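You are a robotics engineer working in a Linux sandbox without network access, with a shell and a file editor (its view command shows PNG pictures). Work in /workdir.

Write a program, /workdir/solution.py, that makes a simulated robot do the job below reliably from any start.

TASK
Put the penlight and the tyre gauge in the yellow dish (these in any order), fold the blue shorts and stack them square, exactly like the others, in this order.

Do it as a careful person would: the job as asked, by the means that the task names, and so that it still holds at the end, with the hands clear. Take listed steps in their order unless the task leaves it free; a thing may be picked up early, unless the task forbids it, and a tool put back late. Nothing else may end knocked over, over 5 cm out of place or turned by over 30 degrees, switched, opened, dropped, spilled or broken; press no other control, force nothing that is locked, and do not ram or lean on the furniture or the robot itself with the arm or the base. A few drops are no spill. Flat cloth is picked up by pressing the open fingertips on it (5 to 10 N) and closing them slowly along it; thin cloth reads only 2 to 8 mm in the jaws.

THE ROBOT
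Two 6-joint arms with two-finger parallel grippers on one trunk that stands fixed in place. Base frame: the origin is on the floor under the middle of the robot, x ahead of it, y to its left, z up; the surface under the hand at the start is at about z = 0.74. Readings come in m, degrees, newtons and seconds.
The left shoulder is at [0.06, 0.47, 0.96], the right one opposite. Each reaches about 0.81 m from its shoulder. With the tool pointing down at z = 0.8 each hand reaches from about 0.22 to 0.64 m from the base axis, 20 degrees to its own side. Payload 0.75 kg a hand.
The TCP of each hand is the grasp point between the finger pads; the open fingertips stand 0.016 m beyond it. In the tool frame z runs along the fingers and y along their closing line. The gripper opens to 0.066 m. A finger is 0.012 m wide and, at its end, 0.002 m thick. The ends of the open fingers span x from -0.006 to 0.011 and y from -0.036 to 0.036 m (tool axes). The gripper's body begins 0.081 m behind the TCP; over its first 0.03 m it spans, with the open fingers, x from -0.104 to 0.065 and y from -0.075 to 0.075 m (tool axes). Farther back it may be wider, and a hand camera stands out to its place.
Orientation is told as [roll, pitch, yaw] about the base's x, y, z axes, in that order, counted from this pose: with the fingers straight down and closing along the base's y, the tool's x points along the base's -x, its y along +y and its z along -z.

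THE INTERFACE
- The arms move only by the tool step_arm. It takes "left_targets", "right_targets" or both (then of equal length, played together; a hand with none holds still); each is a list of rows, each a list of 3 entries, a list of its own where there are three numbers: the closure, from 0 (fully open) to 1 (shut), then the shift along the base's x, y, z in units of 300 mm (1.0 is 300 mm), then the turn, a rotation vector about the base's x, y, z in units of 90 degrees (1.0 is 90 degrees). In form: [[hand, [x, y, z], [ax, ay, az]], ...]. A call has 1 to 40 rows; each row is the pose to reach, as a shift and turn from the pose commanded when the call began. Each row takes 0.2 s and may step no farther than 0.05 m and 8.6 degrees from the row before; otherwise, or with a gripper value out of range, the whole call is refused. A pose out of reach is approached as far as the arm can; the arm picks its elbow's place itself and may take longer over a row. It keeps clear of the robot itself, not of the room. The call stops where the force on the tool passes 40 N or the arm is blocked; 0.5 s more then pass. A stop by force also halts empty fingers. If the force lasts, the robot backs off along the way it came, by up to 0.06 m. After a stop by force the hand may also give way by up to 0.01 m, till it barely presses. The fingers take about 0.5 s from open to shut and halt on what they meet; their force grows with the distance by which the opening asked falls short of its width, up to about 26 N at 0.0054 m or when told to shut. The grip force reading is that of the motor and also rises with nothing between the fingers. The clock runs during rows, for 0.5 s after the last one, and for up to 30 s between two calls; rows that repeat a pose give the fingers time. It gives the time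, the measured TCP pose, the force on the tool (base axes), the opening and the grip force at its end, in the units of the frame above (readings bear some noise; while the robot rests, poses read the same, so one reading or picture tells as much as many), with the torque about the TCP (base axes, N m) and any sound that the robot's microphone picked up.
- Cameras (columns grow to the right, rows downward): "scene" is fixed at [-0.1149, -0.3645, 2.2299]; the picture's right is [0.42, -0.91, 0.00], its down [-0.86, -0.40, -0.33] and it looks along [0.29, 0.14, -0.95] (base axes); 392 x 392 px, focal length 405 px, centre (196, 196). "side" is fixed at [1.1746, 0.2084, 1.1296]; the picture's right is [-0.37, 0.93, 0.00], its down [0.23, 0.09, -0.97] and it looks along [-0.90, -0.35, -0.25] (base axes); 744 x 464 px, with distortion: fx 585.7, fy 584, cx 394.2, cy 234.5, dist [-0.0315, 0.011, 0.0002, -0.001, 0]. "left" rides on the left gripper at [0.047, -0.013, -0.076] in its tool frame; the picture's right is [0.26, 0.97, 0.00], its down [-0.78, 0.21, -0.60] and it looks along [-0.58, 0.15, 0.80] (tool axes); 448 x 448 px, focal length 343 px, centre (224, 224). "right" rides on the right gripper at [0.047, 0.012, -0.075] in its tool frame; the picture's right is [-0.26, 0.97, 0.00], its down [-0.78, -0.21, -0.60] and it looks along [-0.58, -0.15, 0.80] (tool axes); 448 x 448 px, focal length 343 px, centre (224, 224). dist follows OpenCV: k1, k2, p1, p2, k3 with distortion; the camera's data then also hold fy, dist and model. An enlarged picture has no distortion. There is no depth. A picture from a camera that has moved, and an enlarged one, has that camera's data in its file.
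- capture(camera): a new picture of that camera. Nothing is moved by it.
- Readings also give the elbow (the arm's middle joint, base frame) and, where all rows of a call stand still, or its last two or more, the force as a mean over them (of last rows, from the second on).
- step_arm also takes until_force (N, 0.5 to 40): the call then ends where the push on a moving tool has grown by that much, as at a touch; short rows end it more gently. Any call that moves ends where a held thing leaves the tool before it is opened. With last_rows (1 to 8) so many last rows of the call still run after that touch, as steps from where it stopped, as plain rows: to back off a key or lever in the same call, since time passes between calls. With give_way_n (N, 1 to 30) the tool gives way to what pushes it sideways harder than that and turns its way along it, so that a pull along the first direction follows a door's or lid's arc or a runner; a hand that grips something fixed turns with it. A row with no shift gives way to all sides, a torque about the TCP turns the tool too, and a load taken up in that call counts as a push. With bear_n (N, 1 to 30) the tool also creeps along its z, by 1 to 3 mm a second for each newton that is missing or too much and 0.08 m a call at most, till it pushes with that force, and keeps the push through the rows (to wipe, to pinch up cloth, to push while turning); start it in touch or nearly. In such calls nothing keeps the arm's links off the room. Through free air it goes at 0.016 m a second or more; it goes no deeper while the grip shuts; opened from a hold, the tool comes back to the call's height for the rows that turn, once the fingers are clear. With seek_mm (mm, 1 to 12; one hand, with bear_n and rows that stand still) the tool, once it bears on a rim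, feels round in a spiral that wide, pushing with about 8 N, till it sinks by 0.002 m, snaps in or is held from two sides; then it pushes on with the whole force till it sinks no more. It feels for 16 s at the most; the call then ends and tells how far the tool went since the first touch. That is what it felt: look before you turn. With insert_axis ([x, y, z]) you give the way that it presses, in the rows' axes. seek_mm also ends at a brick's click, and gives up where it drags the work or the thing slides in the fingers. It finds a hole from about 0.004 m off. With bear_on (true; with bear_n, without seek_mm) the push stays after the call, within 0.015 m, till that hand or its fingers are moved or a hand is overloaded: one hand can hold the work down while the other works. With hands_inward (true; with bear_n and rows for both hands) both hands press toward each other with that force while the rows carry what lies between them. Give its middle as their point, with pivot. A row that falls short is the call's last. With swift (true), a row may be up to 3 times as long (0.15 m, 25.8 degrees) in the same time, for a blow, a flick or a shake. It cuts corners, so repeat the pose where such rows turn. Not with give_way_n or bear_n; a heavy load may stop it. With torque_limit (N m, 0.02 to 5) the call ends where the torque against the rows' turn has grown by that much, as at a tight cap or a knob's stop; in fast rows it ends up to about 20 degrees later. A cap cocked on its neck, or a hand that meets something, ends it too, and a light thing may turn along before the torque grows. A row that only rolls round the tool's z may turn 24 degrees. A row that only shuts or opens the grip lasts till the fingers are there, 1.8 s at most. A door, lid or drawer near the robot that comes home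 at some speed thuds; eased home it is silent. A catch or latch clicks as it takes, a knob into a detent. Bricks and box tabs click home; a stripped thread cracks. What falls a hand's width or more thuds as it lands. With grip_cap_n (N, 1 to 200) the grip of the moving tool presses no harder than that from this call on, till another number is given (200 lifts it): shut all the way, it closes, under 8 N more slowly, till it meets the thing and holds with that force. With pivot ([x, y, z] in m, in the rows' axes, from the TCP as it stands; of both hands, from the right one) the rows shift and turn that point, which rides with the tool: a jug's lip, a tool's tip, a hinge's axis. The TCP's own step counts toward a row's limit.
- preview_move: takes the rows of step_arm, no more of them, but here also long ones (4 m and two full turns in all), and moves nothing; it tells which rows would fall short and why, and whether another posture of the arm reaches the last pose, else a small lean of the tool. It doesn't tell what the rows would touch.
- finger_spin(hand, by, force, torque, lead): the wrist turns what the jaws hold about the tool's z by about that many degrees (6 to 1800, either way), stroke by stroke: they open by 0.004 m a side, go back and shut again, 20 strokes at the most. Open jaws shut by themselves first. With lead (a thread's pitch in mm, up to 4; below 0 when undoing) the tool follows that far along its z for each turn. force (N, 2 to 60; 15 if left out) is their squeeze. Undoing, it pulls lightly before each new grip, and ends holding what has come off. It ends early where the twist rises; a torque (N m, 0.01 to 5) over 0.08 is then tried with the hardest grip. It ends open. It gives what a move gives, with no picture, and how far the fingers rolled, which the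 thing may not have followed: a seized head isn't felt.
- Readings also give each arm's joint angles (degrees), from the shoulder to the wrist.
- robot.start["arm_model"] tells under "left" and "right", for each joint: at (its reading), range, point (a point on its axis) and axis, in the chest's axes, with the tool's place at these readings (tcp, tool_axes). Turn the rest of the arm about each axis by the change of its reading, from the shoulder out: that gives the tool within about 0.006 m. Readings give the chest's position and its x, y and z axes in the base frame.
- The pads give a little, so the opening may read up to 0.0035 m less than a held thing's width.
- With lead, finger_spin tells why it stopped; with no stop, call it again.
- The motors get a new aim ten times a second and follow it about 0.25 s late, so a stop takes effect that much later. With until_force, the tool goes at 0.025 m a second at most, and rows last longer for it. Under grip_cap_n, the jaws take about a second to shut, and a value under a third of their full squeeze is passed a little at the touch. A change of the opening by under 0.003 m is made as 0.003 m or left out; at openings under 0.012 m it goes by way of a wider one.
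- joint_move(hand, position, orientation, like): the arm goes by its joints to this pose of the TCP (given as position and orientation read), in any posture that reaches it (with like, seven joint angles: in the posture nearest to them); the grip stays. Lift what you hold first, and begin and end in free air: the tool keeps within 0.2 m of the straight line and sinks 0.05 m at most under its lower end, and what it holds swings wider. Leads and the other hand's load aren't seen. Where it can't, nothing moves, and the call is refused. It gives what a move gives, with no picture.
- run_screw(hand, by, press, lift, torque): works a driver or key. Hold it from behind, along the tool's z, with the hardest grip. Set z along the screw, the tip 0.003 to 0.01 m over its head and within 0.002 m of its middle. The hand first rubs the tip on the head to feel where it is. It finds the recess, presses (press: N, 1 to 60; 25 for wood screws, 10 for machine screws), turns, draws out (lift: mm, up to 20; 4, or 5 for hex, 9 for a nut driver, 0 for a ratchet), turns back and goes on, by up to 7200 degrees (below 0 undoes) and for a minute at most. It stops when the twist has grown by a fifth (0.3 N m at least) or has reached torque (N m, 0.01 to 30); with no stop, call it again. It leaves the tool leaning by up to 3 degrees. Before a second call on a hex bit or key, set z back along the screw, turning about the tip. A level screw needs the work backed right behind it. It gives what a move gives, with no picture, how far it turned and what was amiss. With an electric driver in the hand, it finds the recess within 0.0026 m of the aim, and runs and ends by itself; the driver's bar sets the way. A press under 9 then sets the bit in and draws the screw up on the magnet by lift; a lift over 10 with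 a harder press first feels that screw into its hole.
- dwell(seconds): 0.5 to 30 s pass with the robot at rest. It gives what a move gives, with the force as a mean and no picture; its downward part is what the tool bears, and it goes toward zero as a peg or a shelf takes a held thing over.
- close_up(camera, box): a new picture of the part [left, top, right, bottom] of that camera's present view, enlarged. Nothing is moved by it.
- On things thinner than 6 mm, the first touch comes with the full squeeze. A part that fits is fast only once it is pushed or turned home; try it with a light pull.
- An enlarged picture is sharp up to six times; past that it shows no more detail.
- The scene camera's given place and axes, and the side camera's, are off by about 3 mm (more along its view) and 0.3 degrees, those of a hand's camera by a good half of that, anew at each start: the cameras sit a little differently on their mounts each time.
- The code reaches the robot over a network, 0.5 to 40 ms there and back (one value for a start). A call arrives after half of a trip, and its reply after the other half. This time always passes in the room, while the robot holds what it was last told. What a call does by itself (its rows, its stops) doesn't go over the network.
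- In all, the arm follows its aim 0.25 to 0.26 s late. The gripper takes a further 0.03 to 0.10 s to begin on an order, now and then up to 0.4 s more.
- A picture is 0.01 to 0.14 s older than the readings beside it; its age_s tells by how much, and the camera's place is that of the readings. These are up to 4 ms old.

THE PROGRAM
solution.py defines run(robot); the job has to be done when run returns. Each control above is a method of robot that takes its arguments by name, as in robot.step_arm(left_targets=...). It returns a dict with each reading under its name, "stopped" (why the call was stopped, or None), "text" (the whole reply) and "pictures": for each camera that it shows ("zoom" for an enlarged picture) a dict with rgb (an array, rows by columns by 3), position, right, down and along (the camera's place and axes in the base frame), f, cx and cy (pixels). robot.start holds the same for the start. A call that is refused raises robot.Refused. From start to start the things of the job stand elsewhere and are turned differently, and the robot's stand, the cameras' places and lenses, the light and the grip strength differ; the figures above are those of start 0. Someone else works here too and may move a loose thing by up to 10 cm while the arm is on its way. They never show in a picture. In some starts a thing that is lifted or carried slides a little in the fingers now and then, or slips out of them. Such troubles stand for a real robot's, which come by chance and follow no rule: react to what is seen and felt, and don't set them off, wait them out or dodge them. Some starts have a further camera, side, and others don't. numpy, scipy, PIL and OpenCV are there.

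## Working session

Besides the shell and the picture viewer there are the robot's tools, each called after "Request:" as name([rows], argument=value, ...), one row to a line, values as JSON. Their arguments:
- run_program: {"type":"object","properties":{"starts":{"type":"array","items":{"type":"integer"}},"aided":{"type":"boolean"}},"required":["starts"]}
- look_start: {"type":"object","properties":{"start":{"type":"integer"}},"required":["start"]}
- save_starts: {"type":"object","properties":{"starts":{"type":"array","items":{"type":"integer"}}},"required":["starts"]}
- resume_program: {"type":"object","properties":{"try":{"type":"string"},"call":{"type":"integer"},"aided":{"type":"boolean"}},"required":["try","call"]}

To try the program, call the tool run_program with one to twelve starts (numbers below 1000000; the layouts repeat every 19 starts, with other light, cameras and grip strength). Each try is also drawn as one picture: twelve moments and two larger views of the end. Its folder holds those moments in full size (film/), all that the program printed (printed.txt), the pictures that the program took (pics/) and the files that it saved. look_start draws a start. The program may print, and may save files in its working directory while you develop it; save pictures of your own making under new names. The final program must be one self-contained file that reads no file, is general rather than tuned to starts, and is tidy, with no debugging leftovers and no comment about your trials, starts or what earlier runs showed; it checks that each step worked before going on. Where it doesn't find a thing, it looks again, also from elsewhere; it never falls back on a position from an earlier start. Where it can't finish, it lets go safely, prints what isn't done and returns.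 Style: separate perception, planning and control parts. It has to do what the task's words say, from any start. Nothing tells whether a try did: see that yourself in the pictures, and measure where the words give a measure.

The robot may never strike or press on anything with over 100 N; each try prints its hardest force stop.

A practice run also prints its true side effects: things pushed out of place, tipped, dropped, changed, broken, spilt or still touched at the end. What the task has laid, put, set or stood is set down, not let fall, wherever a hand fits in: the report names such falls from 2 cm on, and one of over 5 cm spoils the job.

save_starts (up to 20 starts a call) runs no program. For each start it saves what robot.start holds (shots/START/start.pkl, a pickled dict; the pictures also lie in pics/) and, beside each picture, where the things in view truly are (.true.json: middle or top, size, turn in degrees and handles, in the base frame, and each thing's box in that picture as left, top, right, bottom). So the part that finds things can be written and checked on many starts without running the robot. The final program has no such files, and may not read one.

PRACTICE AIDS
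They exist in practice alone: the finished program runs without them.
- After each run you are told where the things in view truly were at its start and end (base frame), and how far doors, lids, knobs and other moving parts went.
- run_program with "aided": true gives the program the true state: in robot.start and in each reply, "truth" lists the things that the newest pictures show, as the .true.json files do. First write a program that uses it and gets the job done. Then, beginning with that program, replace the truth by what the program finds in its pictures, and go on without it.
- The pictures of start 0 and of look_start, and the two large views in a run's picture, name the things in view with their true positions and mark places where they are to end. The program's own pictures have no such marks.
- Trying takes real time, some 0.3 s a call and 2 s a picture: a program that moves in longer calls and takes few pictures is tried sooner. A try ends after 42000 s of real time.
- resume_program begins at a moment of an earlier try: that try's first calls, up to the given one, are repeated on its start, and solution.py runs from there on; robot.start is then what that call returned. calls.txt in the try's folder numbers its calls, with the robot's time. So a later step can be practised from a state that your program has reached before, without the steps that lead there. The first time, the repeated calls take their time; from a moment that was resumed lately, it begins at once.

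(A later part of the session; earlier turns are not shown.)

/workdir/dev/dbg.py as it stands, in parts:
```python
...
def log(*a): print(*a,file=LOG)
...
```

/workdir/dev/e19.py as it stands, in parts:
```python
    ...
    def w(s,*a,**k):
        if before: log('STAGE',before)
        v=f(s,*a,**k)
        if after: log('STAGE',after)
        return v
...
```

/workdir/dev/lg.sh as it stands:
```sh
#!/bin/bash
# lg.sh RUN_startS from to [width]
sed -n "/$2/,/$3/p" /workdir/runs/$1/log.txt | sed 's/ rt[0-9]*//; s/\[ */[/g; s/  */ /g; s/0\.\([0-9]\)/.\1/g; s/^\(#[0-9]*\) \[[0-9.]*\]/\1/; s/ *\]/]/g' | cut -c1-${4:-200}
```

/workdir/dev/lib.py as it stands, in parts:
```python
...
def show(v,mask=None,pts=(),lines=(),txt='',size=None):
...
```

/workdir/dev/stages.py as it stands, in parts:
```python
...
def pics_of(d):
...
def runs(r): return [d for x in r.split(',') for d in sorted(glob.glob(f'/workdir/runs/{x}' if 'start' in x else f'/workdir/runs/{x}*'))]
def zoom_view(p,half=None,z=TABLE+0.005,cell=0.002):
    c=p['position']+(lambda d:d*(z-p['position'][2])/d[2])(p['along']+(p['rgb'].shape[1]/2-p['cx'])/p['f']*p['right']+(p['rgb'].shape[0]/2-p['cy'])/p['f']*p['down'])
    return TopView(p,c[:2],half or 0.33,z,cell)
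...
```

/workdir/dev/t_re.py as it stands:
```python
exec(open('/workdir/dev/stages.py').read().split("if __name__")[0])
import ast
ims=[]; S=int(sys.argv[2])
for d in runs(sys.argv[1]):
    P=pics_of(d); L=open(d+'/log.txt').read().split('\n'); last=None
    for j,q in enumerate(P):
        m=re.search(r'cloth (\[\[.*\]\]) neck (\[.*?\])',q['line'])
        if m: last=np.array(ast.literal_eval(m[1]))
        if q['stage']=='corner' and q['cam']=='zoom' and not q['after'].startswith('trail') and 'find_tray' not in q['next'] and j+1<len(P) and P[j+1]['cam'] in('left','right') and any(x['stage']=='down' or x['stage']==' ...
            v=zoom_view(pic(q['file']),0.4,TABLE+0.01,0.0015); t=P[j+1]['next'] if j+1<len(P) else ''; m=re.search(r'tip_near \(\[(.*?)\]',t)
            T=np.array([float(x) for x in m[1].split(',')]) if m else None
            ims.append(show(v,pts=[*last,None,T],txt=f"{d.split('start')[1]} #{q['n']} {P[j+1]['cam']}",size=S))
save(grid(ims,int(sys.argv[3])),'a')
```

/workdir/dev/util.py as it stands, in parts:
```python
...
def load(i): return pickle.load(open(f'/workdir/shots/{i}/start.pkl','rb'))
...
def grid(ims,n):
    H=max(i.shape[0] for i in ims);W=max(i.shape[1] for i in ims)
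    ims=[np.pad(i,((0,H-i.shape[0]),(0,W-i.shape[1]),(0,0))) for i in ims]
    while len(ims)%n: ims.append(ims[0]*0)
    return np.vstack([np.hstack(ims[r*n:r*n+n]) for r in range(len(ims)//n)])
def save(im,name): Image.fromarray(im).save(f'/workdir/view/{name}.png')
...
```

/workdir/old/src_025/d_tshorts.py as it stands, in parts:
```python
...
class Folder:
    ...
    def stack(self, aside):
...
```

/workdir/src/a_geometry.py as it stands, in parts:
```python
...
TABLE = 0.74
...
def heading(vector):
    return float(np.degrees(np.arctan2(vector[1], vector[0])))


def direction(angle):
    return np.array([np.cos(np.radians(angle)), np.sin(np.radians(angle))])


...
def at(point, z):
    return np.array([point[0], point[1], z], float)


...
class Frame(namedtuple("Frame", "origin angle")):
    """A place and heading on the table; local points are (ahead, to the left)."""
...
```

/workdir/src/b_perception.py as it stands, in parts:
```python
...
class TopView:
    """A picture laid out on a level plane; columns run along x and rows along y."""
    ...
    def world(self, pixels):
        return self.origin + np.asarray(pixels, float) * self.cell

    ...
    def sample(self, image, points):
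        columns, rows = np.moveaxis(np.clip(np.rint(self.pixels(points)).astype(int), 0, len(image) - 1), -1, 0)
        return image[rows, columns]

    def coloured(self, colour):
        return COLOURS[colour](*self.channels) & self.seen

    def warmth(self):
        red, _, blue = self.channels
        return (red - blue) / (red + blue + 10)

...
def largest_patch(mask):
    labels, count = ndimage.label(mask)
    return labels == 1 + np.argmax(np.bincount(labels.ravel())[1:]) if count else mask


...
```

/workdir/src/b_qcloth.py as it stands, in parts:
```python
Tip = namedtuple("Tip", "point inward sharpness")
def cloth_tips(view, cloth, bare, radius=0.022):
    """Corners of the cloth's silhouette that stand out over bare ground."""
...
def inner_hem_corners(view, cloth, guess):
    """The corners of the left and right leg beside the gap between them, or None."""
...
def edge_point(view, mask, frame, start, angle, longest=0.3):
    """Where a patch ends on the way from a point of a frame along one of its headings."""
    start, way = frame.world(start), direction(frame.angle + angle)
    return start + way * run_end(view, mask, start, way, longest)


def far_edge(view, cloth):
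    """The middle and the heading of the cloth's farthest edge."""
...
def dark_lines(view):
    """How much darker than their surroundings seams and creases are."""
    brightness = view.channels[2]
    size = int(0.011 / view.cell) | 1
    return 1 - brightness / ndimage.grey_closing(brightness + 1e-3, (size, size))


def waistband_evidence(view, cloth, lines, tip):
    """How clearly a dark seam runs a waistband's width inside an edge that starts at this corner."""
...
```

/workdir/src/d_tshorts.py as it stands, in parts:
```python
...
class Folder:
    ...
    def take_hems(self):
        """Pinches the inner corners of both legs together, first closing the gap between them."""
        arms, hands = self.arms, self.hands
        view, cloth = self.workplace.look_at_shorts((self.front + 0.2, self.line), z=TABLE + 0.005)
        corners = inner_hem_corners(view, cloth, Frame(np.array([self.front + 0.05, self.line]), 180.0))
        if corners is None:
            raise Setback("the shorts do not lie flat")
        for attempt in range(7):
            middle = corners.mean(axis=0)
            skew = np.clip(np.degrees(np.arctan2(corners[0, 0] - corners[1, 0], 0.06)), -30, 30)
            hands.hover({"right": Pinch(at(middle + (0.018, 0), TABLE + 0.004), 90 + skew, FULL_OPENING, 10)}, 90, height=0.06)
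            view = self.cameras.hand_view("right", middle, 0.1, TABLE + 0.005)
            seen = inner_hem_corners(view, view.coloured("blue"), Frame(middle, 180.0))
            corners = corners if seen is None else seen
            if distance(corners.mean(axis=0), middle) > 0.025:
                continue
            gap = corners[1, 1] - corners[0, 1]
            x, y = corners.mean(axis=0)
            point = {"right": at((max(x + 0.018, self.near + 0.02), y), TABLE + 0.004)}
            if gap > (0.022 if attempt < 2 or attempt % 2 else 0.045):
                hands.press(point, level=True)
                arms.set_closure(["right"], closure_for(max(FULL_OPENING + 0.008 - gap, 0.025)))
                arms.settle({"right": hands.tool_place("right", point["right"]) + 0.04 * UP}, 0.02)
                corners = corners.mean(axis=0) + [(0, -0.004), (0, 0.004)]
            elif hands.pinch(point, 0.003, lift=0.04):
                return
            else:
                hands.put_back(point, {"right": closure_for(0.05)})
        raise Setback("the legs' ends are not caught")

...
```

```bash
cd /workdir && python3 - <<'E'
exec(open('/workdir/dev/stages.py').read().split("if __name__")[0])
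ims=[]
for s,fs in (('132',['175_zoom','178_right','199_right']),):
    for f in fs: ims.append(cv2.resize(pic(f'/workdir/runs/031_start{s}/pics/{f}.png')['rgb'],(500,500),interpolation=cv2.INTER_CUBIC))
for s in ('118','123','117'):
    P=[q for q in pics_of(f'/workdir/runs/031_start{s}') if q['stage']=='corner' and q['cam']=='zoom']
    ims.append(cv2.resize(pic(P[-1]['file'])['rgb'],(500,500),interpolation=cv2.INTER_CUBIC))
save(grid(ims,3),'a')
E
dev/lg.sh 031_start118 '^STAGE corner' 'SETBACK' 150 | grep -v "_roll_level\|_bear\|park<\|release<\|withdraw"
```

```text
STAGE corner
#124 capture scene
#125 close_up scene
 = find_tray Box(F([.622 .552] 11.0) .291x.225)
#126 close_up scene
#127 hover<pinch_tip | l [.56 .621 .811] e[-5 -1 -2] F[-4 -1 1] o.045 g0 y11 t1
#128 capture left
 = tip_near ([.543, .641], [.4, -.916], .66746694)
#129 press<pinch | l [.571 .622 .768] e[4 -5 12] F[-4 -4 13] o.0437 g0 y11 t1
#130 shut<pinch | l [.571 .621 .765] e[4 -5 9] F[-4 -2 11] o.0018 g22 y11 t1
#131 pinch<xp | l [.564 .62 .77] e[-7 -1 -19] F[-2 -1 -1] o.0018 g23 y11 t2
#132 raise_clear<spread_waistband | l [.566 .622 1.091] e[2 1 -9] F[-5 -2 -5] o.0018 g22 y11 t14
#133 raise_clear<spread_waistband | l [.503 .253 1.383] e[3 3 -7] F[-4 2 -8] o.0013 g23 y-27 t69
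#134 trail_from_corner<spread_waistband | l [.343 -.102 1.357] e[3 -7 -13] F[-2 6 -6] o.0013 g22 y-49 t94
#135 trail_from_corner<spread_waistband | l [.352 .157 1.03] e[2 -2 5] F[1 -1 1] o.0013 g22 y-32 t1
#136 close_up scene cloth [[.344, -.149, .742], [.524, -.151, .742], [.266, .106, .73], [.338, .184, .985]] neck [.299, .17, .791] open .28 top 1.021
 = likeliest_waist_end (None, .000)
#137 trail_from_corner<spread_waistband | l [.344 -.099 1.355] e[4 -4 -15] F[-2 6 -6] o.0013 g22 y-3 t93
#138 trail_from_corner<spread_waistband | l [.351 .153 1.027] e[1 -6 2] F[1 -1 0] o.001 g22 y13 t1
#139 close_up scene cloth [[.343, -.146, .741], [.51, -.164, .742], [.269, .115, .736], [.339, .175, .98]] neck [.32, .177, .782] open .27 top 1.018
 = likeliest_waist_end (None, .000)
SETBACK the waistband is not found
```

View /workdir/view/a.png

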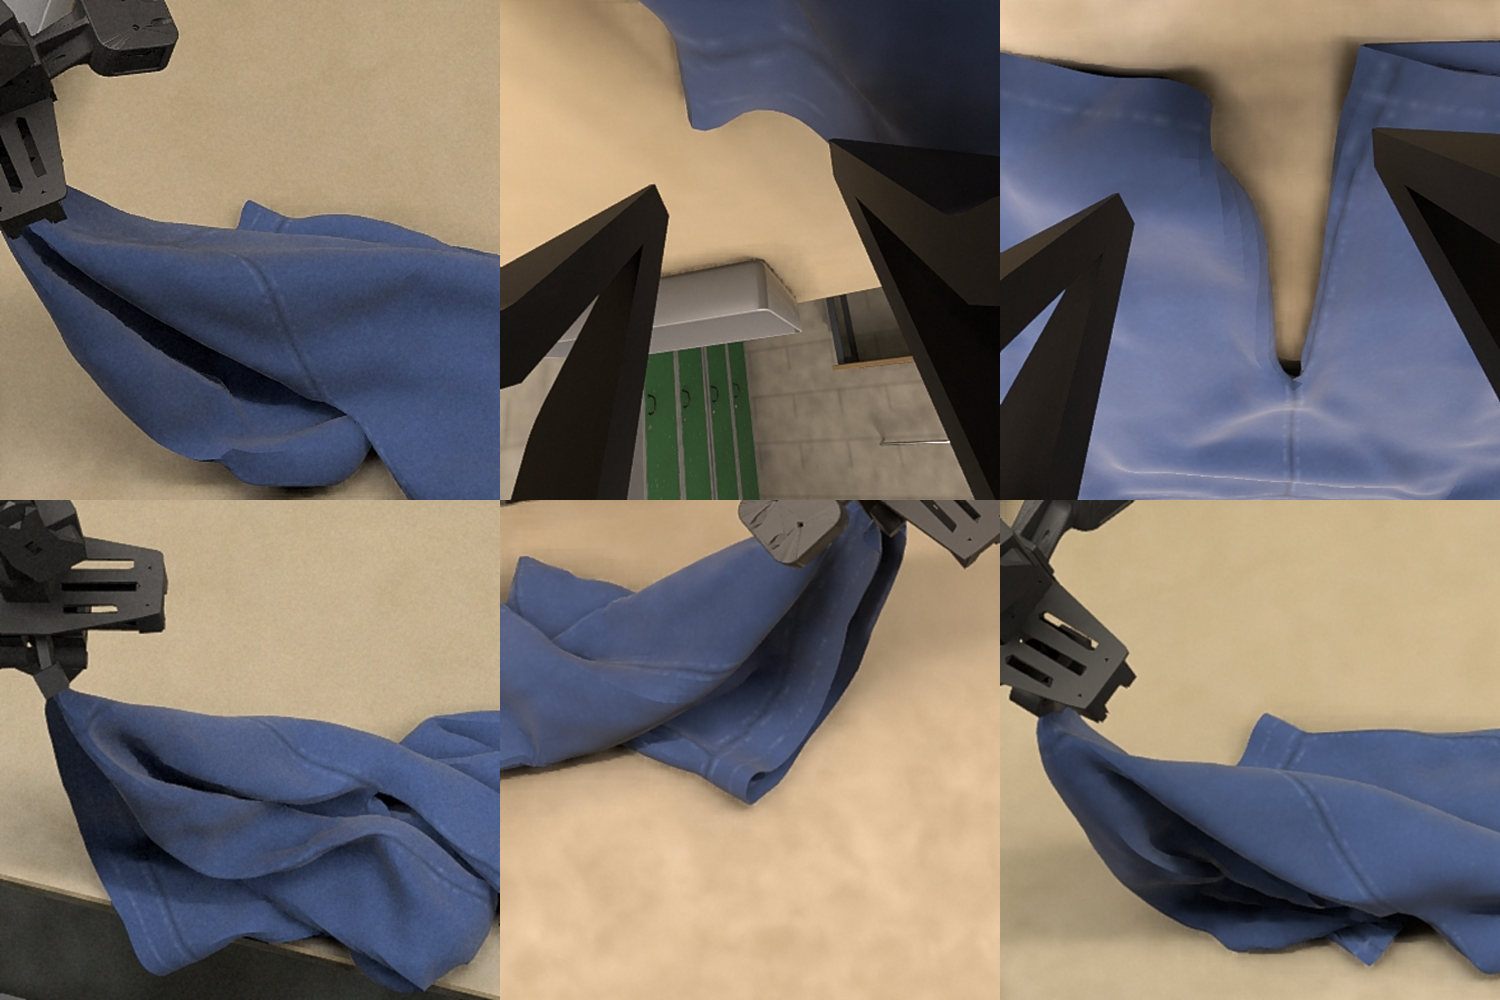

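```bash
cd /workdir && python3 dev/t_re.py 028 300 5; grep -h -o " o0\.00[01][0-9]* g[0-9]*\| o0\.0 g[0-9]*" runs/0{24,25,28,31}*/log.txt | awk '{print $1}' | sort | uniq -c; dev/lg.sh 031_start114 '^STAGE packed' 'STAGE end' 190 | head -20
```

```text
     73 o0.0
      1 o0.0004
      2 o0.001
      1 o0.0011
      1 o0.0012
      4 o0.0013
      6 o0.0014
     28 o0.0015
      7 o0.0017
     31 o0.0018
     46 o0.0019
STAGE packed
#317 park<look_at_shorts | r [.107 -.732 1.002] e[-3 -2 2] F[0 -4 -1] o.0454 g0 y-46 t1
#318 close_up scene cloth [[.552, .191, .755], [.349, .049, .755], [.427, .137, .757], [.5, .192, .765]] neck [.459, .31, .775] open .29 top .803
 = measure_pack (Box(F([.378 .185] -7.9) .327x.295), .010)
SETBACK the shorts are not folded neatly
SETBACK (no restart)
#319 clear_hands<attempt | l [.262 .314 .778] e[-3 4 11] F[1 -2 1] o.005 g22 y-82 t1
#320 let_go<clear_hands | l [.262 .314 .778] e[-4 5 11] F[0 0 2] o.0251 g0 y-82 t1
#321 withdraw<let_go | l [.257 .318 .86] e[-9 8 3] F[1 0 -2] o.0251 g0 y-82 t2
#322 park<clear_hands | l [.11 .73 1.006] e[0 0 6] F[0 -1 -4] o.0251 g0 y45 t2
STAGE push
#323 close_up scene cloth [[.553, .191, .755], [.348, .048, .755], [.427, .136, .757], [.5, .191, .765]] neck [.46, .309, .774] open .3 top .8
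 = pile F([.521 -.485] -4.7)
#324 close_up scene
 = find_thing dish Box(F([.308 -.671] -9.0) .152x.102)
STAGE pushed
#325 close_up scene
 = find_tray Box(F([.654 .328] -4.2) .298x.222)
#326 hover<slide_tray | l [.69 .439 .846] e[-6 3 4] F[-7 0 0] o.036 g0 y-4 t18
#327 lower<slide_tray | l [.697 .436 .816] e[-6 3 3] F[-8 1 -1] o.036 g0 y-4 t18
```

View /workdir/view/a.png

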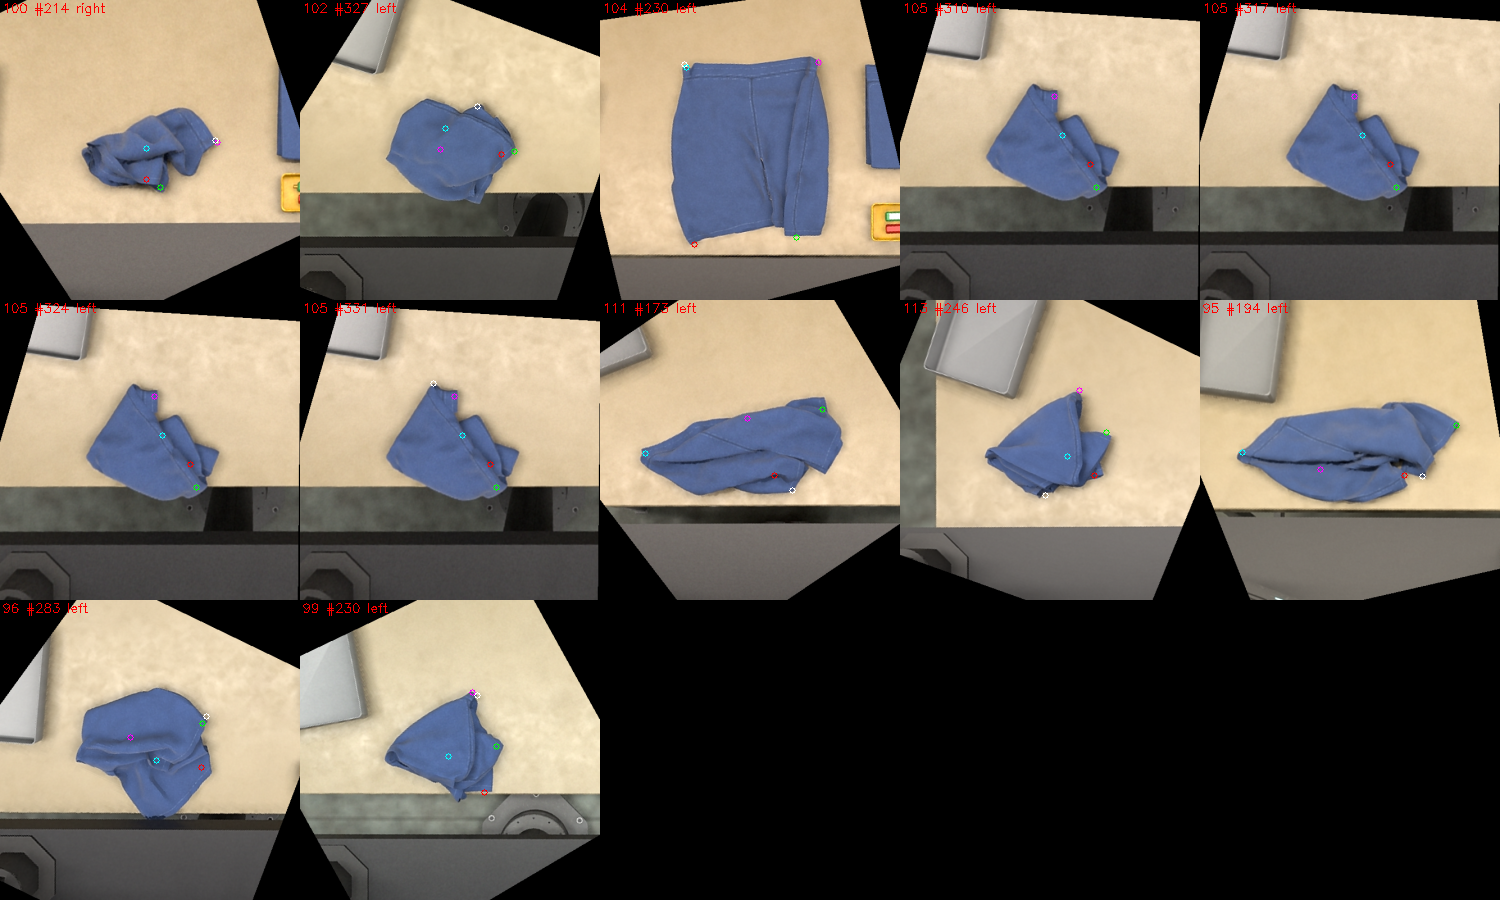

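```bash
cd /workdir && dev/lg.sh 031_start114 '^#325' 'XXX' 150 | grep -v "park<" | head -30
```

```text
#325 close_up scene
 = find_tray Box(F([.654 .328] -4.2) .298x.222)
#326 hover<slide_tray | l [.69 .439 .846] e[-6 3 4] F[-7 0 0] o.036 g0 y-4 t18
#327 lower<slide_tray | l [.697 .436 .816] e[-6 3 3] F[-8 1 -1] o.036 g0 y-4 t18
#328 lower<slide_tray | l [.7 .435 .794] e[-3 2 10] F[2 1 1] o.036 g0 y-4 t19
#329 lower<slide_tray | l [.695 .436 .783] e[-5 1 5] F[3 0 1] o.036 g0 y-4 t18
#330 shut<slide_tray | l [.695 .436 .782] e[-5 2 4] F[0 1 3] o.0028 g22 y-4 t18
#331 slide<slide_tray | l [.575 .225 .78] e[0 9 -1] F[4 1 2] o.0029 g22 y-2 t19
#332 let_go<slide_tray | l [.575 .224 .78] e[-1 7 -1] F[-1 0 0] o.0277 g0 y-2 t19
#333 withdraw<let_go | l [.551 .219 .855] e[-1 2 -11] F[5 -2 -1] o.0277 g0 y-2 t18
#335 close_up scene cloth [[.046, .308, .004], [.3, .023, .002], [.167, .038, .059], [-.01, .277, .002]] neck [.052, .173, .05] open .31 top .085
 = find_tray Box(F([.536 .113] -2.7) .298x.222)
STAGE end
#336 close_up scene
 = find_thing penlight Box(F([.282 -.67] -9.0) .066x.026)
#337 close_up scene
 = find_thing dish Box(F([.308 -.672] -9.0) .152x.102)
#338 close_up scene
 = find_thing tyre gauge Box(F([.326 -.672] -81.3) .067x.028)
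#339 close_up scene
 = find_thing tyre gauge Box(F([.326 -.672] -81.3) .068x.028)
#340 close_up scene
 = find_thing dish Box(F([.308 -.671] -9.0) .152x.102)
#341 close_up scene
 = find_thing penlight Box(F([.282 -.67] -9.0) .066x.026)
```

```bash
cd /workdir && cat > dev/t_flat.py <<'E'
exec(open('/workdir/dev/stages.py').read().split("if __name__")[0])
import ast
ims=[]
for d in runs(sys.argv[1]):
    L=open(d+'/log.txt').read().split('\n'); P=pics_of(d)
    for j,q in enumerate(P):
        if q['cam']=='zoom' and 'inner_hem_corners' in q['next'] :
            m=re.search(r'cloth (\[\[.*\]\]) neck (\[.*?\])',q['line'])
            if not m: continue
            T=np.array(ast.literal_eval(m[1])); N=np.array(ast.literal_eval(m[2]))
            i=L.index(q['line']); l=[x for x in L[:i] if 'release<lay_flat' in x]
            if not l: continue
            H=[np.array([float(x) for x in s.split()]) for s in re.findall(r'\| [lr] \[(.*?)\]',l[-1])]
            v=zoom_view(pic(q['file'])); c=largest_patch(v.coloured('blue')&(v.points[...,1]>-0.30)); w=far_edge(v,c)
            hem=inner_hem_corners(v,c,Frame(np.array([T[:2,0].mean()+0.03,(H[0][1]+H[1][1])/2]),180.))
            k=re.findall(r'inner_hem_corners (.*)',P[j+1]['next']) if j+1<len(P) else ''
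            g=ast.literal_eval(k[0]) if k else None
            print(d[-8:],'neck',N[:2],'far_edge err',((w.origin-N[:2])*1000).round(),round(w.angle),'hands err',(((H[0]+H[1])/2-N)[:2]*1000).round(),'CD mid',(((T[2]+T[3])/2-N)[:2]*1000).round(),'gap',None if not g else round(g[1][1]-g[0][1],3),'off',None if not g else round((g[1][1]+g[0][1])/2-(H[0][1]+H[1][1])/2,3),'dx',None if not g else round(g[1][0]-g[0][0],3))
E
python3 dev/t_flat.py 024,025,028,031
```

```text
start100 neck [ 0.719 -0.036] far_edge err [-9. 12.] 1 hands err [-17.  16.] CD mid [ 3. 15.] gap 0.033 off -0.018 dx -0.008
start102 neck [ 0.67  -0.051] far_edge err [30. 18.] 1 hands err [25. 21.] CD mid [25.  4.] gap 0.054 off -0.035 dx -0.006
start102 neck [ 0.638 -0.114] far_edge err [ 96. 133.] 5 hands err [60. 89.] CD mid [23. 41.] gap None off None dx None
start104 neck [ 0.695 -0.037] far_edge err [ 5. 20.] 1 hands err [ 6. 19.] CD mid [10. 11.] gap 0.055 off -0.044 dx -0.016
start104 neck [ 0.703 -0.032] far_edge err [17. 11.] -2 hands err [ 0. 16.] CD mid [13.  9.] gap 0.045 off -0.038 dx -0.009
start105 neck [ 0.663 -0.036] far_edge err [33. 13.] -2 hands err [33.  5.] CD mid [29. -1.] gap 0.05 off -0.005 dx -0.004
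start105 neck [ 0.705 -0.006] far_edge err [ 29. -29.] 0 hands err [ -5. -24.] CD mid [14.  3.] gap None off None dx None
start108 neck [0.599 0.042] far_edge err [ 79. -33.] -5 hands err [ 86. -18.] CD mid [ 69. -27.] gap 0.04 off -0.005 dx 0.01
start113 neck [ 0.683 -0.042] far_edge err [4. 6.] 1 hands err [ 9. 12.] CD mid [10. 10.] gap 0.04 off -0.022 dx 0.054
_start96 neck [0.645 0.042] far_edge err [29. -0.] -1 hands err [32.  7.] CD mid [35.  2.] gap 0.032 off -0.014 dx 0.005
_start97 neck [0.701 0.016] far_edge err [13. 12.] 2 hands err [-6. 21.] CD mid [11. 13.] gap 0.052 off -0.037 dx -0.022
_start99 neck [ 0.68  -0.029] far_edge err [28.  4.] -1 hands err [18.  8.] CD mid [25.  4.] gap 0.049 off -0.04 dx -0.002
start114 neck [ 0.669 -0.034] far_edge err [ 22. -11.] -1 hands err [19.  4.] CD mid [26.  5.] gap 0.041 off -0.024 dx 0.005
start115 neck [0.654 0.038] far_edge err [ 25. -51.] -27 hands err [25. 12.] CD mid [30.  9.] gap 0.032 off -0.026 dx -0.023
start116 neck [0.691 0.027] far_edge err [10.  8.] 0 hands err [ 2. -1.] CD mid [10.  7.] gap 0.031 off -0.007 dx -0.01
start117 neck [ 0.667 -0.05 ] far_edge err [30. 11.] 2 hands err [29. 20.] CD mid [24.  6.] gap 0.044 off -0.062 dx -0.029
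start119 neck [ 0.699 -0.031] far_edge err [-2.  7.] -3 hands err [-5. 11.] CD mid [-3. 18.] gap 0.053 off -0.005 dx -0.017
start122 neck [0.583 0.009] far_edge err [95. 17.] -1 hands err [108.  16.] CD mid [86. 12.] gap 0.031 off -0.029 dx -0.001
start123 neck [ 0.722 -0.047] far_edge err [-6. 31.] 3 hands err [-20.  30.] CD mid [-18.  26.] gap 0.029 off -0.051 dx 0.006
start125 neck [ 0.699 -0.049] far_edge err [ 5. 12.] 4 hands err [ 3. 19.] CD mid [ 3. 15.] gap 0.029 off -0.053 dx 0.012
start127 neck [ 0.713 -0.019] far_edge err [-1. 51.] -1 hands err [-15.  48.] CD mid [-16.  46.] gap None off None dx None
start130 neck [ 0.683 -0.031] far_edge err [25.  0.] 0 hands err [15.  1.] CD mid [25.  4.] gap 0.061 off -0.025 dx -0.007
start132 neck [ 0.68  -0.032] far_edge err [10. -1.] 2 hands err [11.  1.] CD mid [19.  2.] gap 0.055 off -0.019 dx -0.005
```

```bash
cd /workdir && python3 - <<'E'
exec(open('/workdir/dev/stages.py').read().split("if __name__")[0])
ims=[]
for s,ns in (('127',[188]),('122',[154]),('116',[160]),('117',[147,158,160]),('132',[180,195])):
    for q in pics_of(f'/workdir/runs/031_start{s}'):
        if q['n'] in ns: ims.append(cv2.resize(pic(q['file'])['rgb'],(380,380),interpolation=cv2.INTER_CUBIC))
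save(grid(ims,4),'a')
E
dev/lg.sh 031_start127 '^STAGE hung' 'SETBACK' 190 | head; dev/lg.sh 031_start116 '^STAGE hung' 'STAGE line' 190 | head -8
```

```text
STAGE hung
#183 lay<lay | l [.397 .214 1.262] e[3 -6 -3] F[-1 -3 -2] o.0027 g25 y-20 t25 | r [.391 -.142 1.274] e[-3 6 9] F[-3 0 -8] o.0021 g26 y21 t35
#184 lay<lay | l [.697 .211 .773] e[-7 -9 -2] F[1 -3 1] o.0027 g25 y-21 t35 | r [.695 -.142 .787] e[-9 6 12] F[1 4 0] o.0021 g25 y21 t45
#185 release<lay_flat | l [.697 .21 .773] e[-7 -10 -2] F[4 -1 -1] o.0449 g0 y-21 t35 | r [.699 -.151 .783] e[-6 -2 8] F[2 1 1] o.0449 g0 y21 t45
#186 withdraw<release | l [.666 .231 .816] e[-5 2 -29] F[7 -3 0] o.0449 g0 y-20 t33 | r [.66 -.173 .821] e[-8 -3 -16] F[5 2 -2] o.0449 g0 y21 t43
#187 park<look_at_shorts | l [.112 .734 .996] e[2 4 -4] F[2 4 0] o.0449 g0 y45 t1 | r [.111 -.735 1.012] e[1 -5 12] F[1 -3 -1] o.0449 g0 y-45 t2
#188 close_up scene cloth [[.391, .199, .751], [.41, -.166, .742], [.679, -.121, .757], [.715, .175, .741]] neck [.713, -.019, .742] open .59 top .783
 = inner_hem_corners None
SETBACK the shorts do not lie flat
STAGE hung
#155 lay<lay | l [.399 .18 1.261] e[5 -11 -4] F[0 1 -3] o.0034 g24 y-21 t29 | r [.394 -.132 1.269] e[0 3 4] F[-3 -3 -6] o.0025 g31 y20 t34
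#156 lay<lay | l [.685 .176 .778] e[-12 -16 3] F[-2 -4 1] o.0036 g24 y-22 t35 | r [.69 -.124 .777] e[-7 10 2] F[-1 4 2] o.0025 g31 y21 t44
#157 release<lay_flat | l [.691 .188 .778] e[-7 -4 3] F[-4 2 1] o.0451 g0 y-21 t35 | r [.695 -.135 .776] e[-2 0 1] F[1 1 1] o.0451 g0 y21 t44
#158 withdraw<release | l [.661 .204 .822] e[-7 -5 -23] F[6 -3 -2] o.0451 g0 y-21 t33 | r [.655 -.156 .811] e[-6 0 -26] F[6 2 -2] o.0451 g0 y21 t42
#159 park<look_at_shorts | l [.11 .725 1.004] e[0 -5 4] F[1 3 0] o.0451 g0 y45 t2 | r [.111 -.732 1.003] e[1 -2 3] F[1 -2 2] o.0451 g0 y-45 t1
#160 close_up scene cloth [[.375, .261, .745], [.402, -.209, .743], [.709, -.132, .745], [.693, .2, .749]] neck [.691, .027, .742] open .62 top .8
 = inner_hem_corners [[.398, .006], [.388, .036]]
```

View /workdir/view/a.png

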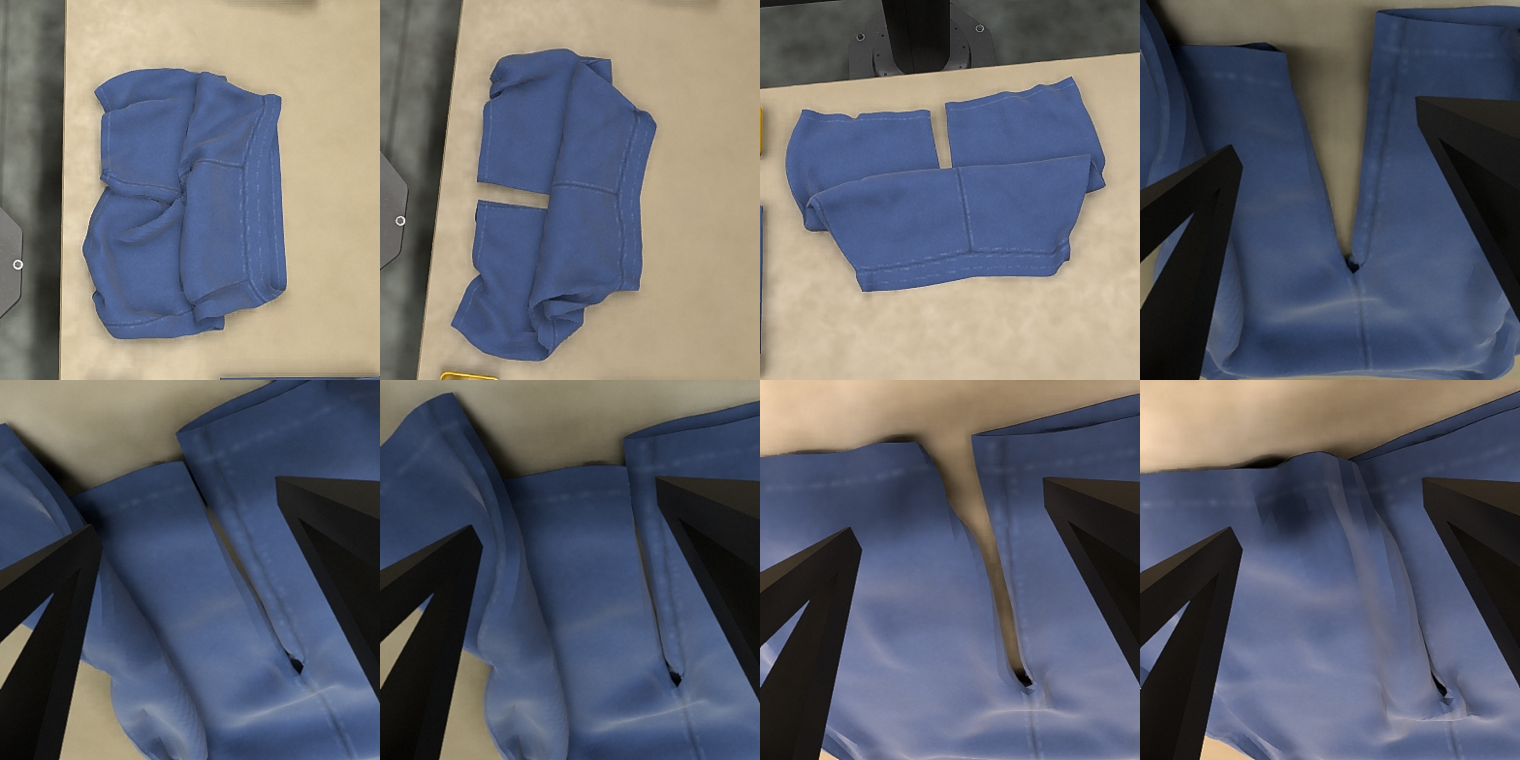

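```bash
cd /workdir && cat > dev/t_evid0.py <<'E'
# collects tips with labels from all sharp scene zooms
exec(open('/workdir/dev/stages.py').read().split("if __name__")[0])
import ast,pickle
out=[]
for d in runs('024,025,026,027,028,031'):
    try: P=pics_of(d)
    except Exception as e: print(d,e); continue
    last=None
    for q in P:
        m=re.search(r'cloth (\[\[.*\]\]) neck (\[.*?\])',q['line'])
        if m: last=np.array(ast.literal_eval(m[1]))
        if q['cam']!='zoom' or not m: continue
        p=pic(q['file'])
        if last[:,0].mean()>0.6 or 'find_t' in q['next'] or 'pile' in q['next'] or 'overhang' in q['next']: continue
        v=zoom_view(p,0.4,TABLE+0.008,0.0015); c=largest_patch(v.coloured('blue')&(v.points[...,1]>-0.3))
        warm=np.median(v.warmth()[v.seen&(v.warmth()>0.05)])
        for t in cloth_tips(v,c,v.seen&(v.warmth()>0.4*warm)):
            dist=np.linalg.norm(last-at(t.point,TABLE+0.008),axis=1)
            out.append(dict(file=q['file'],run=d[-12:],n=q['n'],after=q['after'],f=p['f'],tip=tuple(t),dist=dist))
pickle.dump(out,open('/workdir/dev/tips.pkl','wb'))
W=[o for o in out if o['dist'][2:].min()<0.03]
print(len(out),len(W),sum(o['f']>1100 for o in out),sum(o['f']>1100 for o in W))
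E
time python3 dev/t_evid0.py
```

```text
1121 436 195 51
real	0m32.117s
user	0m30.151s
sys	0m1.689s
```

```bash
cd /workdir && cat > dev/t_evid1.py <<'E'
exec(open('/workdir/dev/stages.py').read().split("if __name__")[0])
import pickle
O=[o for o in pickle.load(open('/workdir/dev/tips.pkl','rb')) if o['f']>1100]
for o in O:
    t=Tip(*o['tip']); v=TopView(pic(o['file']),t.point,0.13,TABLE+0.008,0.001); c=v.coloured('blue')
    o['e']=waistband_evidence(v,c,dark_lines(v),t); o['v']=v; o['w']=o['dist'][2:].min()<0.03; o['seen']=v.seen.mean()
O=[o for o in O if o['seen']>0.7]
O.sort(key=lambda o:-o['e'])
print(len(O),''.join('W' if o['w'] else 'h' if o['dist'][:2].min()<0.03 else '.' for o in O))
print([round(o['e'],3) for o in O[::8]])
sel=[o for o in O if o['w']][-14:]+[o for o in O if not o['w']][:14]
save(grid([show(o['v'],pts=[o['tip'][0]],txt=f"{'W' if o['w'] else '-'} {o['e']:.3f} {o['run'][-3:]} {o['n']}",size=215) for o in sel],7),'a')
E
time python3 dev/t_evid1.py
```

```text
111 WWW.WhWW.....W.hWWWW...W..hWWW.W..WW.WW..W..W..WhWW....h.W...h.hWWWhWhWWW.W.W..W.W....WW.W.Whh...WWWW..WWW....h
[np.float64(0.12), np.float64(0.12), np.float64(0.12), np.float64(0.112), np.float64(0.108), np.float64(0.094), np.float64(0.081), np.float64(0.068), np.float64(0.051), np.float64(0.042), np.float64(0.036), np.float64(0.027), np.float64(0.023), np.float64(0.018)]
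real	0m5.431s
user	0m4.900s
sys	0m0.628s
```

View /workdir/view/a.png

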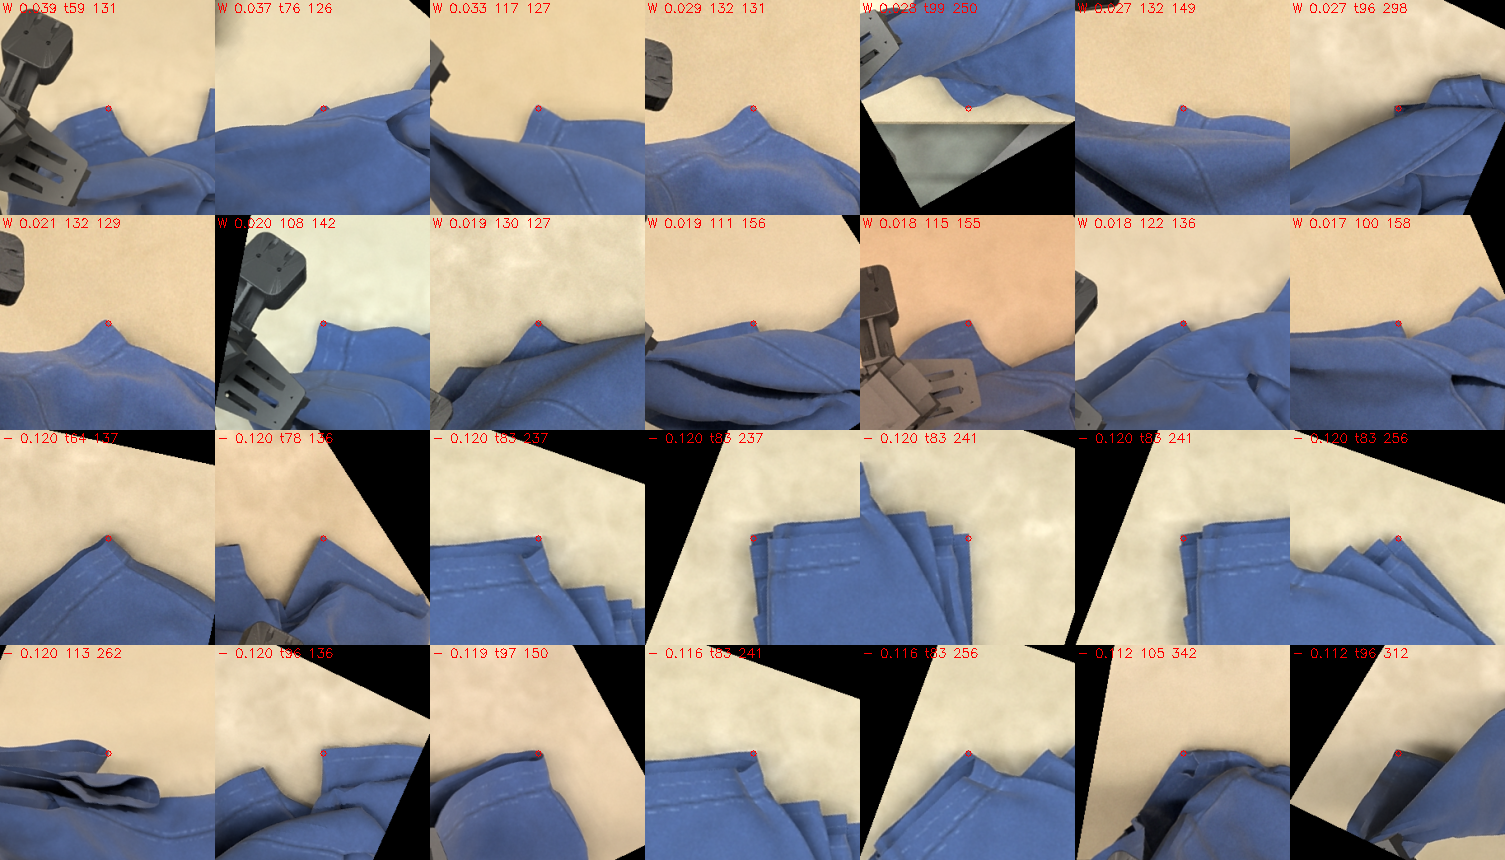

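```bash
cd /workdir && cat > dev/t_evid2.py <<'E'
exec(open('/workdir/dev/stages.py').read().split("if __name__")[0])
import ast
for d in runs('031_start132,031_start130,031_start114,031_start125'):
    q=[q for q in pics_of(d) if q['cam']=='zoom' and 'inner_hem' in q['next']][0]
    v=zoom_view(pic(q['file']),0.33,TABLE+0.005,0.001); c=largest_patch(v.coloured('blue'))
    w=far_edge(v,c); g=v.rgb.mean(-1); R=v.rgb[...,0]; B=v.rgb[...,2]
    for name,ang,start,ys in(('waist',0,-0.1,np.r_[-0.12:-0.03:0.002,0.03:0.12:0.002]),('hem',180,-0.33,np.r_[-0.16:-0.09:0.002,0.04:0.12:0.002])):
        prof=[]
        for y in ys:
            e=edge_point(v,c,w,(start,y),ang); pts=e-np.arange(0,0.06,0.002)[:,None]*direction(w.angle+ang)
            a=np.array([v.sample(R,pts),v.sample(B,pts)]); prof.append(a/np.median(a[:,3:],axis=1,keepdims=True))
        m=(100*(np.mean(prof,0)-1)).round().astype(int); print(name,'R',*m[0]); print(name,'B',*m[1])
E
python3 dev/t_evid2.py
```

```text
waist R 23 0 -1 -1 3 5 3 1 1 0 0 0 4 5 -1 -8 -9 -1 6 3 0 0 0 0 -1 0 0 -1 -1 -1
waist B -17 -12 -4 -2 0 1 0 0 0 0 0 1 3 2 -3 -9 -9 -3 3 2 0 0 0 0 0 0 0 1 1 1
hem R 16 -14 -15 -15 -22 -22 -19 -10 -10 -10 -6 -1 0 0 -1 0 1 2 1 0 1 1 2 3 3 3 3 3 3 4
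hem B -25 -20 -14 -13 -19 -20 -18 -11 -10 -9 -5 -1 0 0 0 1 2 2 2 2 2 2 2 3 3 3 2 2 2 2
waist R 60 -2 -1 -1 -1 0 5 4 1 0 -1 0 -1 -1 4 8 1 -10 -8 1 9 4 -1 -1 0 0 0 0 0 0
waist B -5 -10 -2 -1 -1 -1 2 2 0 0 0 0 0 -1 2 3 -3 -11 -10 -2 4 2 0 0 0 0 1 1 1 1
hem R 55 1 1 0 0 1 2 6 5 1 -1 0 0 -1 -1 -1 -1 -1 -1 0 -1 0 0 1 0 0 0 0 1 1
hem B -7 -13 -3 -1 -1 -1 0 2 1 -1 -1 -1 -1 -1 -1 -1 -1 -1 0 0 0 0 0 1 0 0 1 1 1 2
waist R 46 -4 -2 -1 -1 1 6 1 -1 -1 -1 0 -1 3 9 3 -7 -10 -2 6 7 2 0 0 0 0 0 0 1 1
waist B -10 -10 -2 -1 -1 -1 2 0 -1 0 0 0 0 1 5 0 -9 -12 -4 2 4 1 0 0 0 0 1 1 1 1
hem R 32 2 4 4 2 4 3 3 2 1 0 0 -1 -2 -1 -1 -1 -1 0 1 1 2 1 0 1 0 0 0 -1 0
hem B -16 -12 -3 -1 -1 1 0 0 0 -1 -1 -1 -2 -2 -2 -2 -1 -1 0 1 2 2 1 1 1 1 1 1 1 1
waist R 50 -1 -2 -2 -1 0 3 2 2 0 0 0 0 1 4 4 2 -3 -4 -4 0 2 3 3 1 0 0 0 0 0
waist B -9 -13 -4 -2 -1 0 1 1 1 0 0 1 0 1 2 2 -1 -5 -6 -5 -2 0 1 1 0 0 0 0 0 0
hem R 62 3 0 -1 -1 -2 4 10 3 -1 0 -1 0 0 0 0 0 0 0 0 0 -1 0 0 0 0 0 0 0 0
hem B -3 -11 -3 -2 -2 -2 1 4 0 -1 0 -1 0 0 0 0 0 0 0 0 0 0 0 0 0 0 0 0 0 0
```

```bash
cd /workdir && cat > dev/t_evid0.py <<'E'
# collects tips with labels from all sharp scene zooms
exec(open('/workdir/dev/stages.py').read().split("if __name__")[0])
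import ast,pickle
out=[]
for d in runs('024,025,026,027,028,031'):
    try: P=pics_of(d)
    except Exception as e: print(d,e); continue
    for q in P:
        m=re.search(r'cloth (\[\[.*\]\]) neck (\[.*?\])',q['line'])
        if q['cam']!='zoom' or not m: continue
        last=np.array(ast.literal_eval(m[1])); p=pic(q['file'])
        if last[:,0].mean()>0.6 or 'find_t' in q['next'] or 'pile' in q['next'] or 'overhang' in q['next'] or q['stage'] in('stacked','push','fetched','packed'): continue
        v=zoom_view(p,0.4,TABLE+0.008,0.0015); c=largest_patch(v.coloured('blue')&(v.points[...,1]>-0.3))
        warm=np.median(v.warmth()[v.seen&(v.warmth()>0.05)])
        e=p['position']; flat=e[:2]+(last[:,:2]-e[:2])*((e[2]-TABLE-0.008)/(e[2]-last[:,2]))[:,None]
        for t in cloth_tips(v,c,v.seen&(v.warmth()>0.4*warm)):
            dist=np.linalg.norm(flat-t.point,axis=1)
            out.append(dict(file=q['file'],run=d[-12:],n=q['n'],after=q['after'],f=p['f'],tip=tuple(t),dist=dist))
pickle.dump(out,open('/workdir/dev/tips.pkl','wb'))
E
python3 dev/t_evid0.py
cat > dev/t_evid1.py <<'E'
exec(open('/workdir/dev/stages.py').read().split("if __name__")[0])
import pickle
def evidence(view, tip):
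    along, depths = np.arange(0.012, 0.055, 0.002), np.arange(-0.008, 0.056, 0.001)
    grid, best = np.stack(np.meshgrid(along, depths), -1), 0.0
    cloth, shade = view.coloured("blue"), np.log(view.rgb[..., 0] + view.rgb[..., 1] + 10)
    for side in (1, -1):
        for turn in range(0, 100, 4):
            points = Frame(tip.point, heading(tip.inward) - side * turn).world(grid * (1, side))
            inside = view.sample(cloth, points).mean(axis=1) > 0.5
            if inside[0] or not inside[22:].all(): continue
            edge = np.argmax(inside)
            profile = ndimage.gaussian_filter1d(view.sample(shade, points).mean(axis=1),0.8)
            ridge = np.zeros_like(profile); ridge[5:-5] = profile[5:-5] - np.maximum(profile[:-10], profile[10:])
            trough = np.zeros_like(profile); trough[6:-6] = np.minimum(profile[:-12], profile[12:]) - profile[6:-6]
            seam = trough[edge + 27:edge + 38]; k = edge + 27 + np.argmax(seam)
            stitch = ridge[k - 25:k - 17].max(); stitch2=ridge[k-8:k-4].max()
            best = max(best, min(seam.max() / 3, stitch, stitch2+0.005))
    return best
for lo,hi in((1100,9999),(700,1100)):
    O=[o for o in pickle.load(open('/workdir/dev/tips.pkl','rb')) if lo<o['f']<hi]
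    for o in O:
        t=Tip(*o['tip']); v=TopView(pic(o['file']),t.point,0.09,TABLE+0.008,0.001)
        o['e']=evidence(v,t); o['v']=v; o['w']=o['dist'][2:].min()<0.03; o['seen']=v.seen.mean()
    O=[o for o in O if o['seen']>0.9]
    O.sort(key=lambda o:-o['e'])
    print(len(O),''.join('W' if o['w'] else 'h' if o['dist'][:2].min()<0.03 else '.' for o in O))
    print([round(float(o['e']),3) for o in O[::len(O)//15]])
    if lo==1100: sel=[o for o in O if o['w']][-14:]+[o for o in O if not o['w']][:7]
    else: sel+=[o for o in O if not o['w']][:7]
save(grid([show(o['v'],pts=[o['tip'][0]],txt=f"{'W' if o['w'] else '-'} {o['e']:.3f} {o['run'][-3:]} {o['n']}",size=200) for o in sel],7),'a')
E
time python3 dev/t_evid1.py
```

```text
81 WWWWWWWWWWWW.WWhWWWWW.WWWWWWW.WWWWhW.WhWWWWWWWWWW..W..WW..WW.W.WWW.WW.hhW.WWhWhh.
[0.049, 0.044, 0.037, 0.032, 0.023, 0.015, 0.009, 0.006, 0.005, 0.004, 0.002, 0.002, 0.001, 0.0, 0.0, 0.0, 0.0]
458 .....WW.WWWWWWWWW..WWWW.WWWW.WW.W..W.WWW.WW.WWWWWWWWWWWWWWWWW.WWWW.WWWWWWWWWWWWWWWWW.W.WWWWWW.WWWWWW.WWWWWWWWWWWWWWWWWWW.W.W.WW.WWWWW.WWWWWWWWWWW.WWWWWWWWW.W.WWWWWWW.WWWWWWWWWWW.WWWW.WWWWWWWWWWWWWWWWWWWWWWWWWWWWWWWWWWWWWWW.W.WWWWWWWhWWWWW..W.WWWWWW.W.h.h.W........h..W...W.W.W...h...W...........W.W..W.....WW.h.h...h..h.WW.h.....h.W....hWW.hh.Wh.Wh...Wh...h.....W.WWhh..W.....h...h...Wh.W.WWW.WWWWWh.WWW.WWhWWh.W...WWW.WhWWWWWWW.W.W.W...WW.WWW.Whhh.hWhhWh..h
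[0.06, 0.05, 0.048, 0.045, 0.043, 0.039, 0.027, 0.015, 0.008, 0.004, 0.003, 0.002, 0.001, 0.0, 0.0, 0.0]
real	0m10.714s
user	0m9.768s
sys	0m1.039s
```

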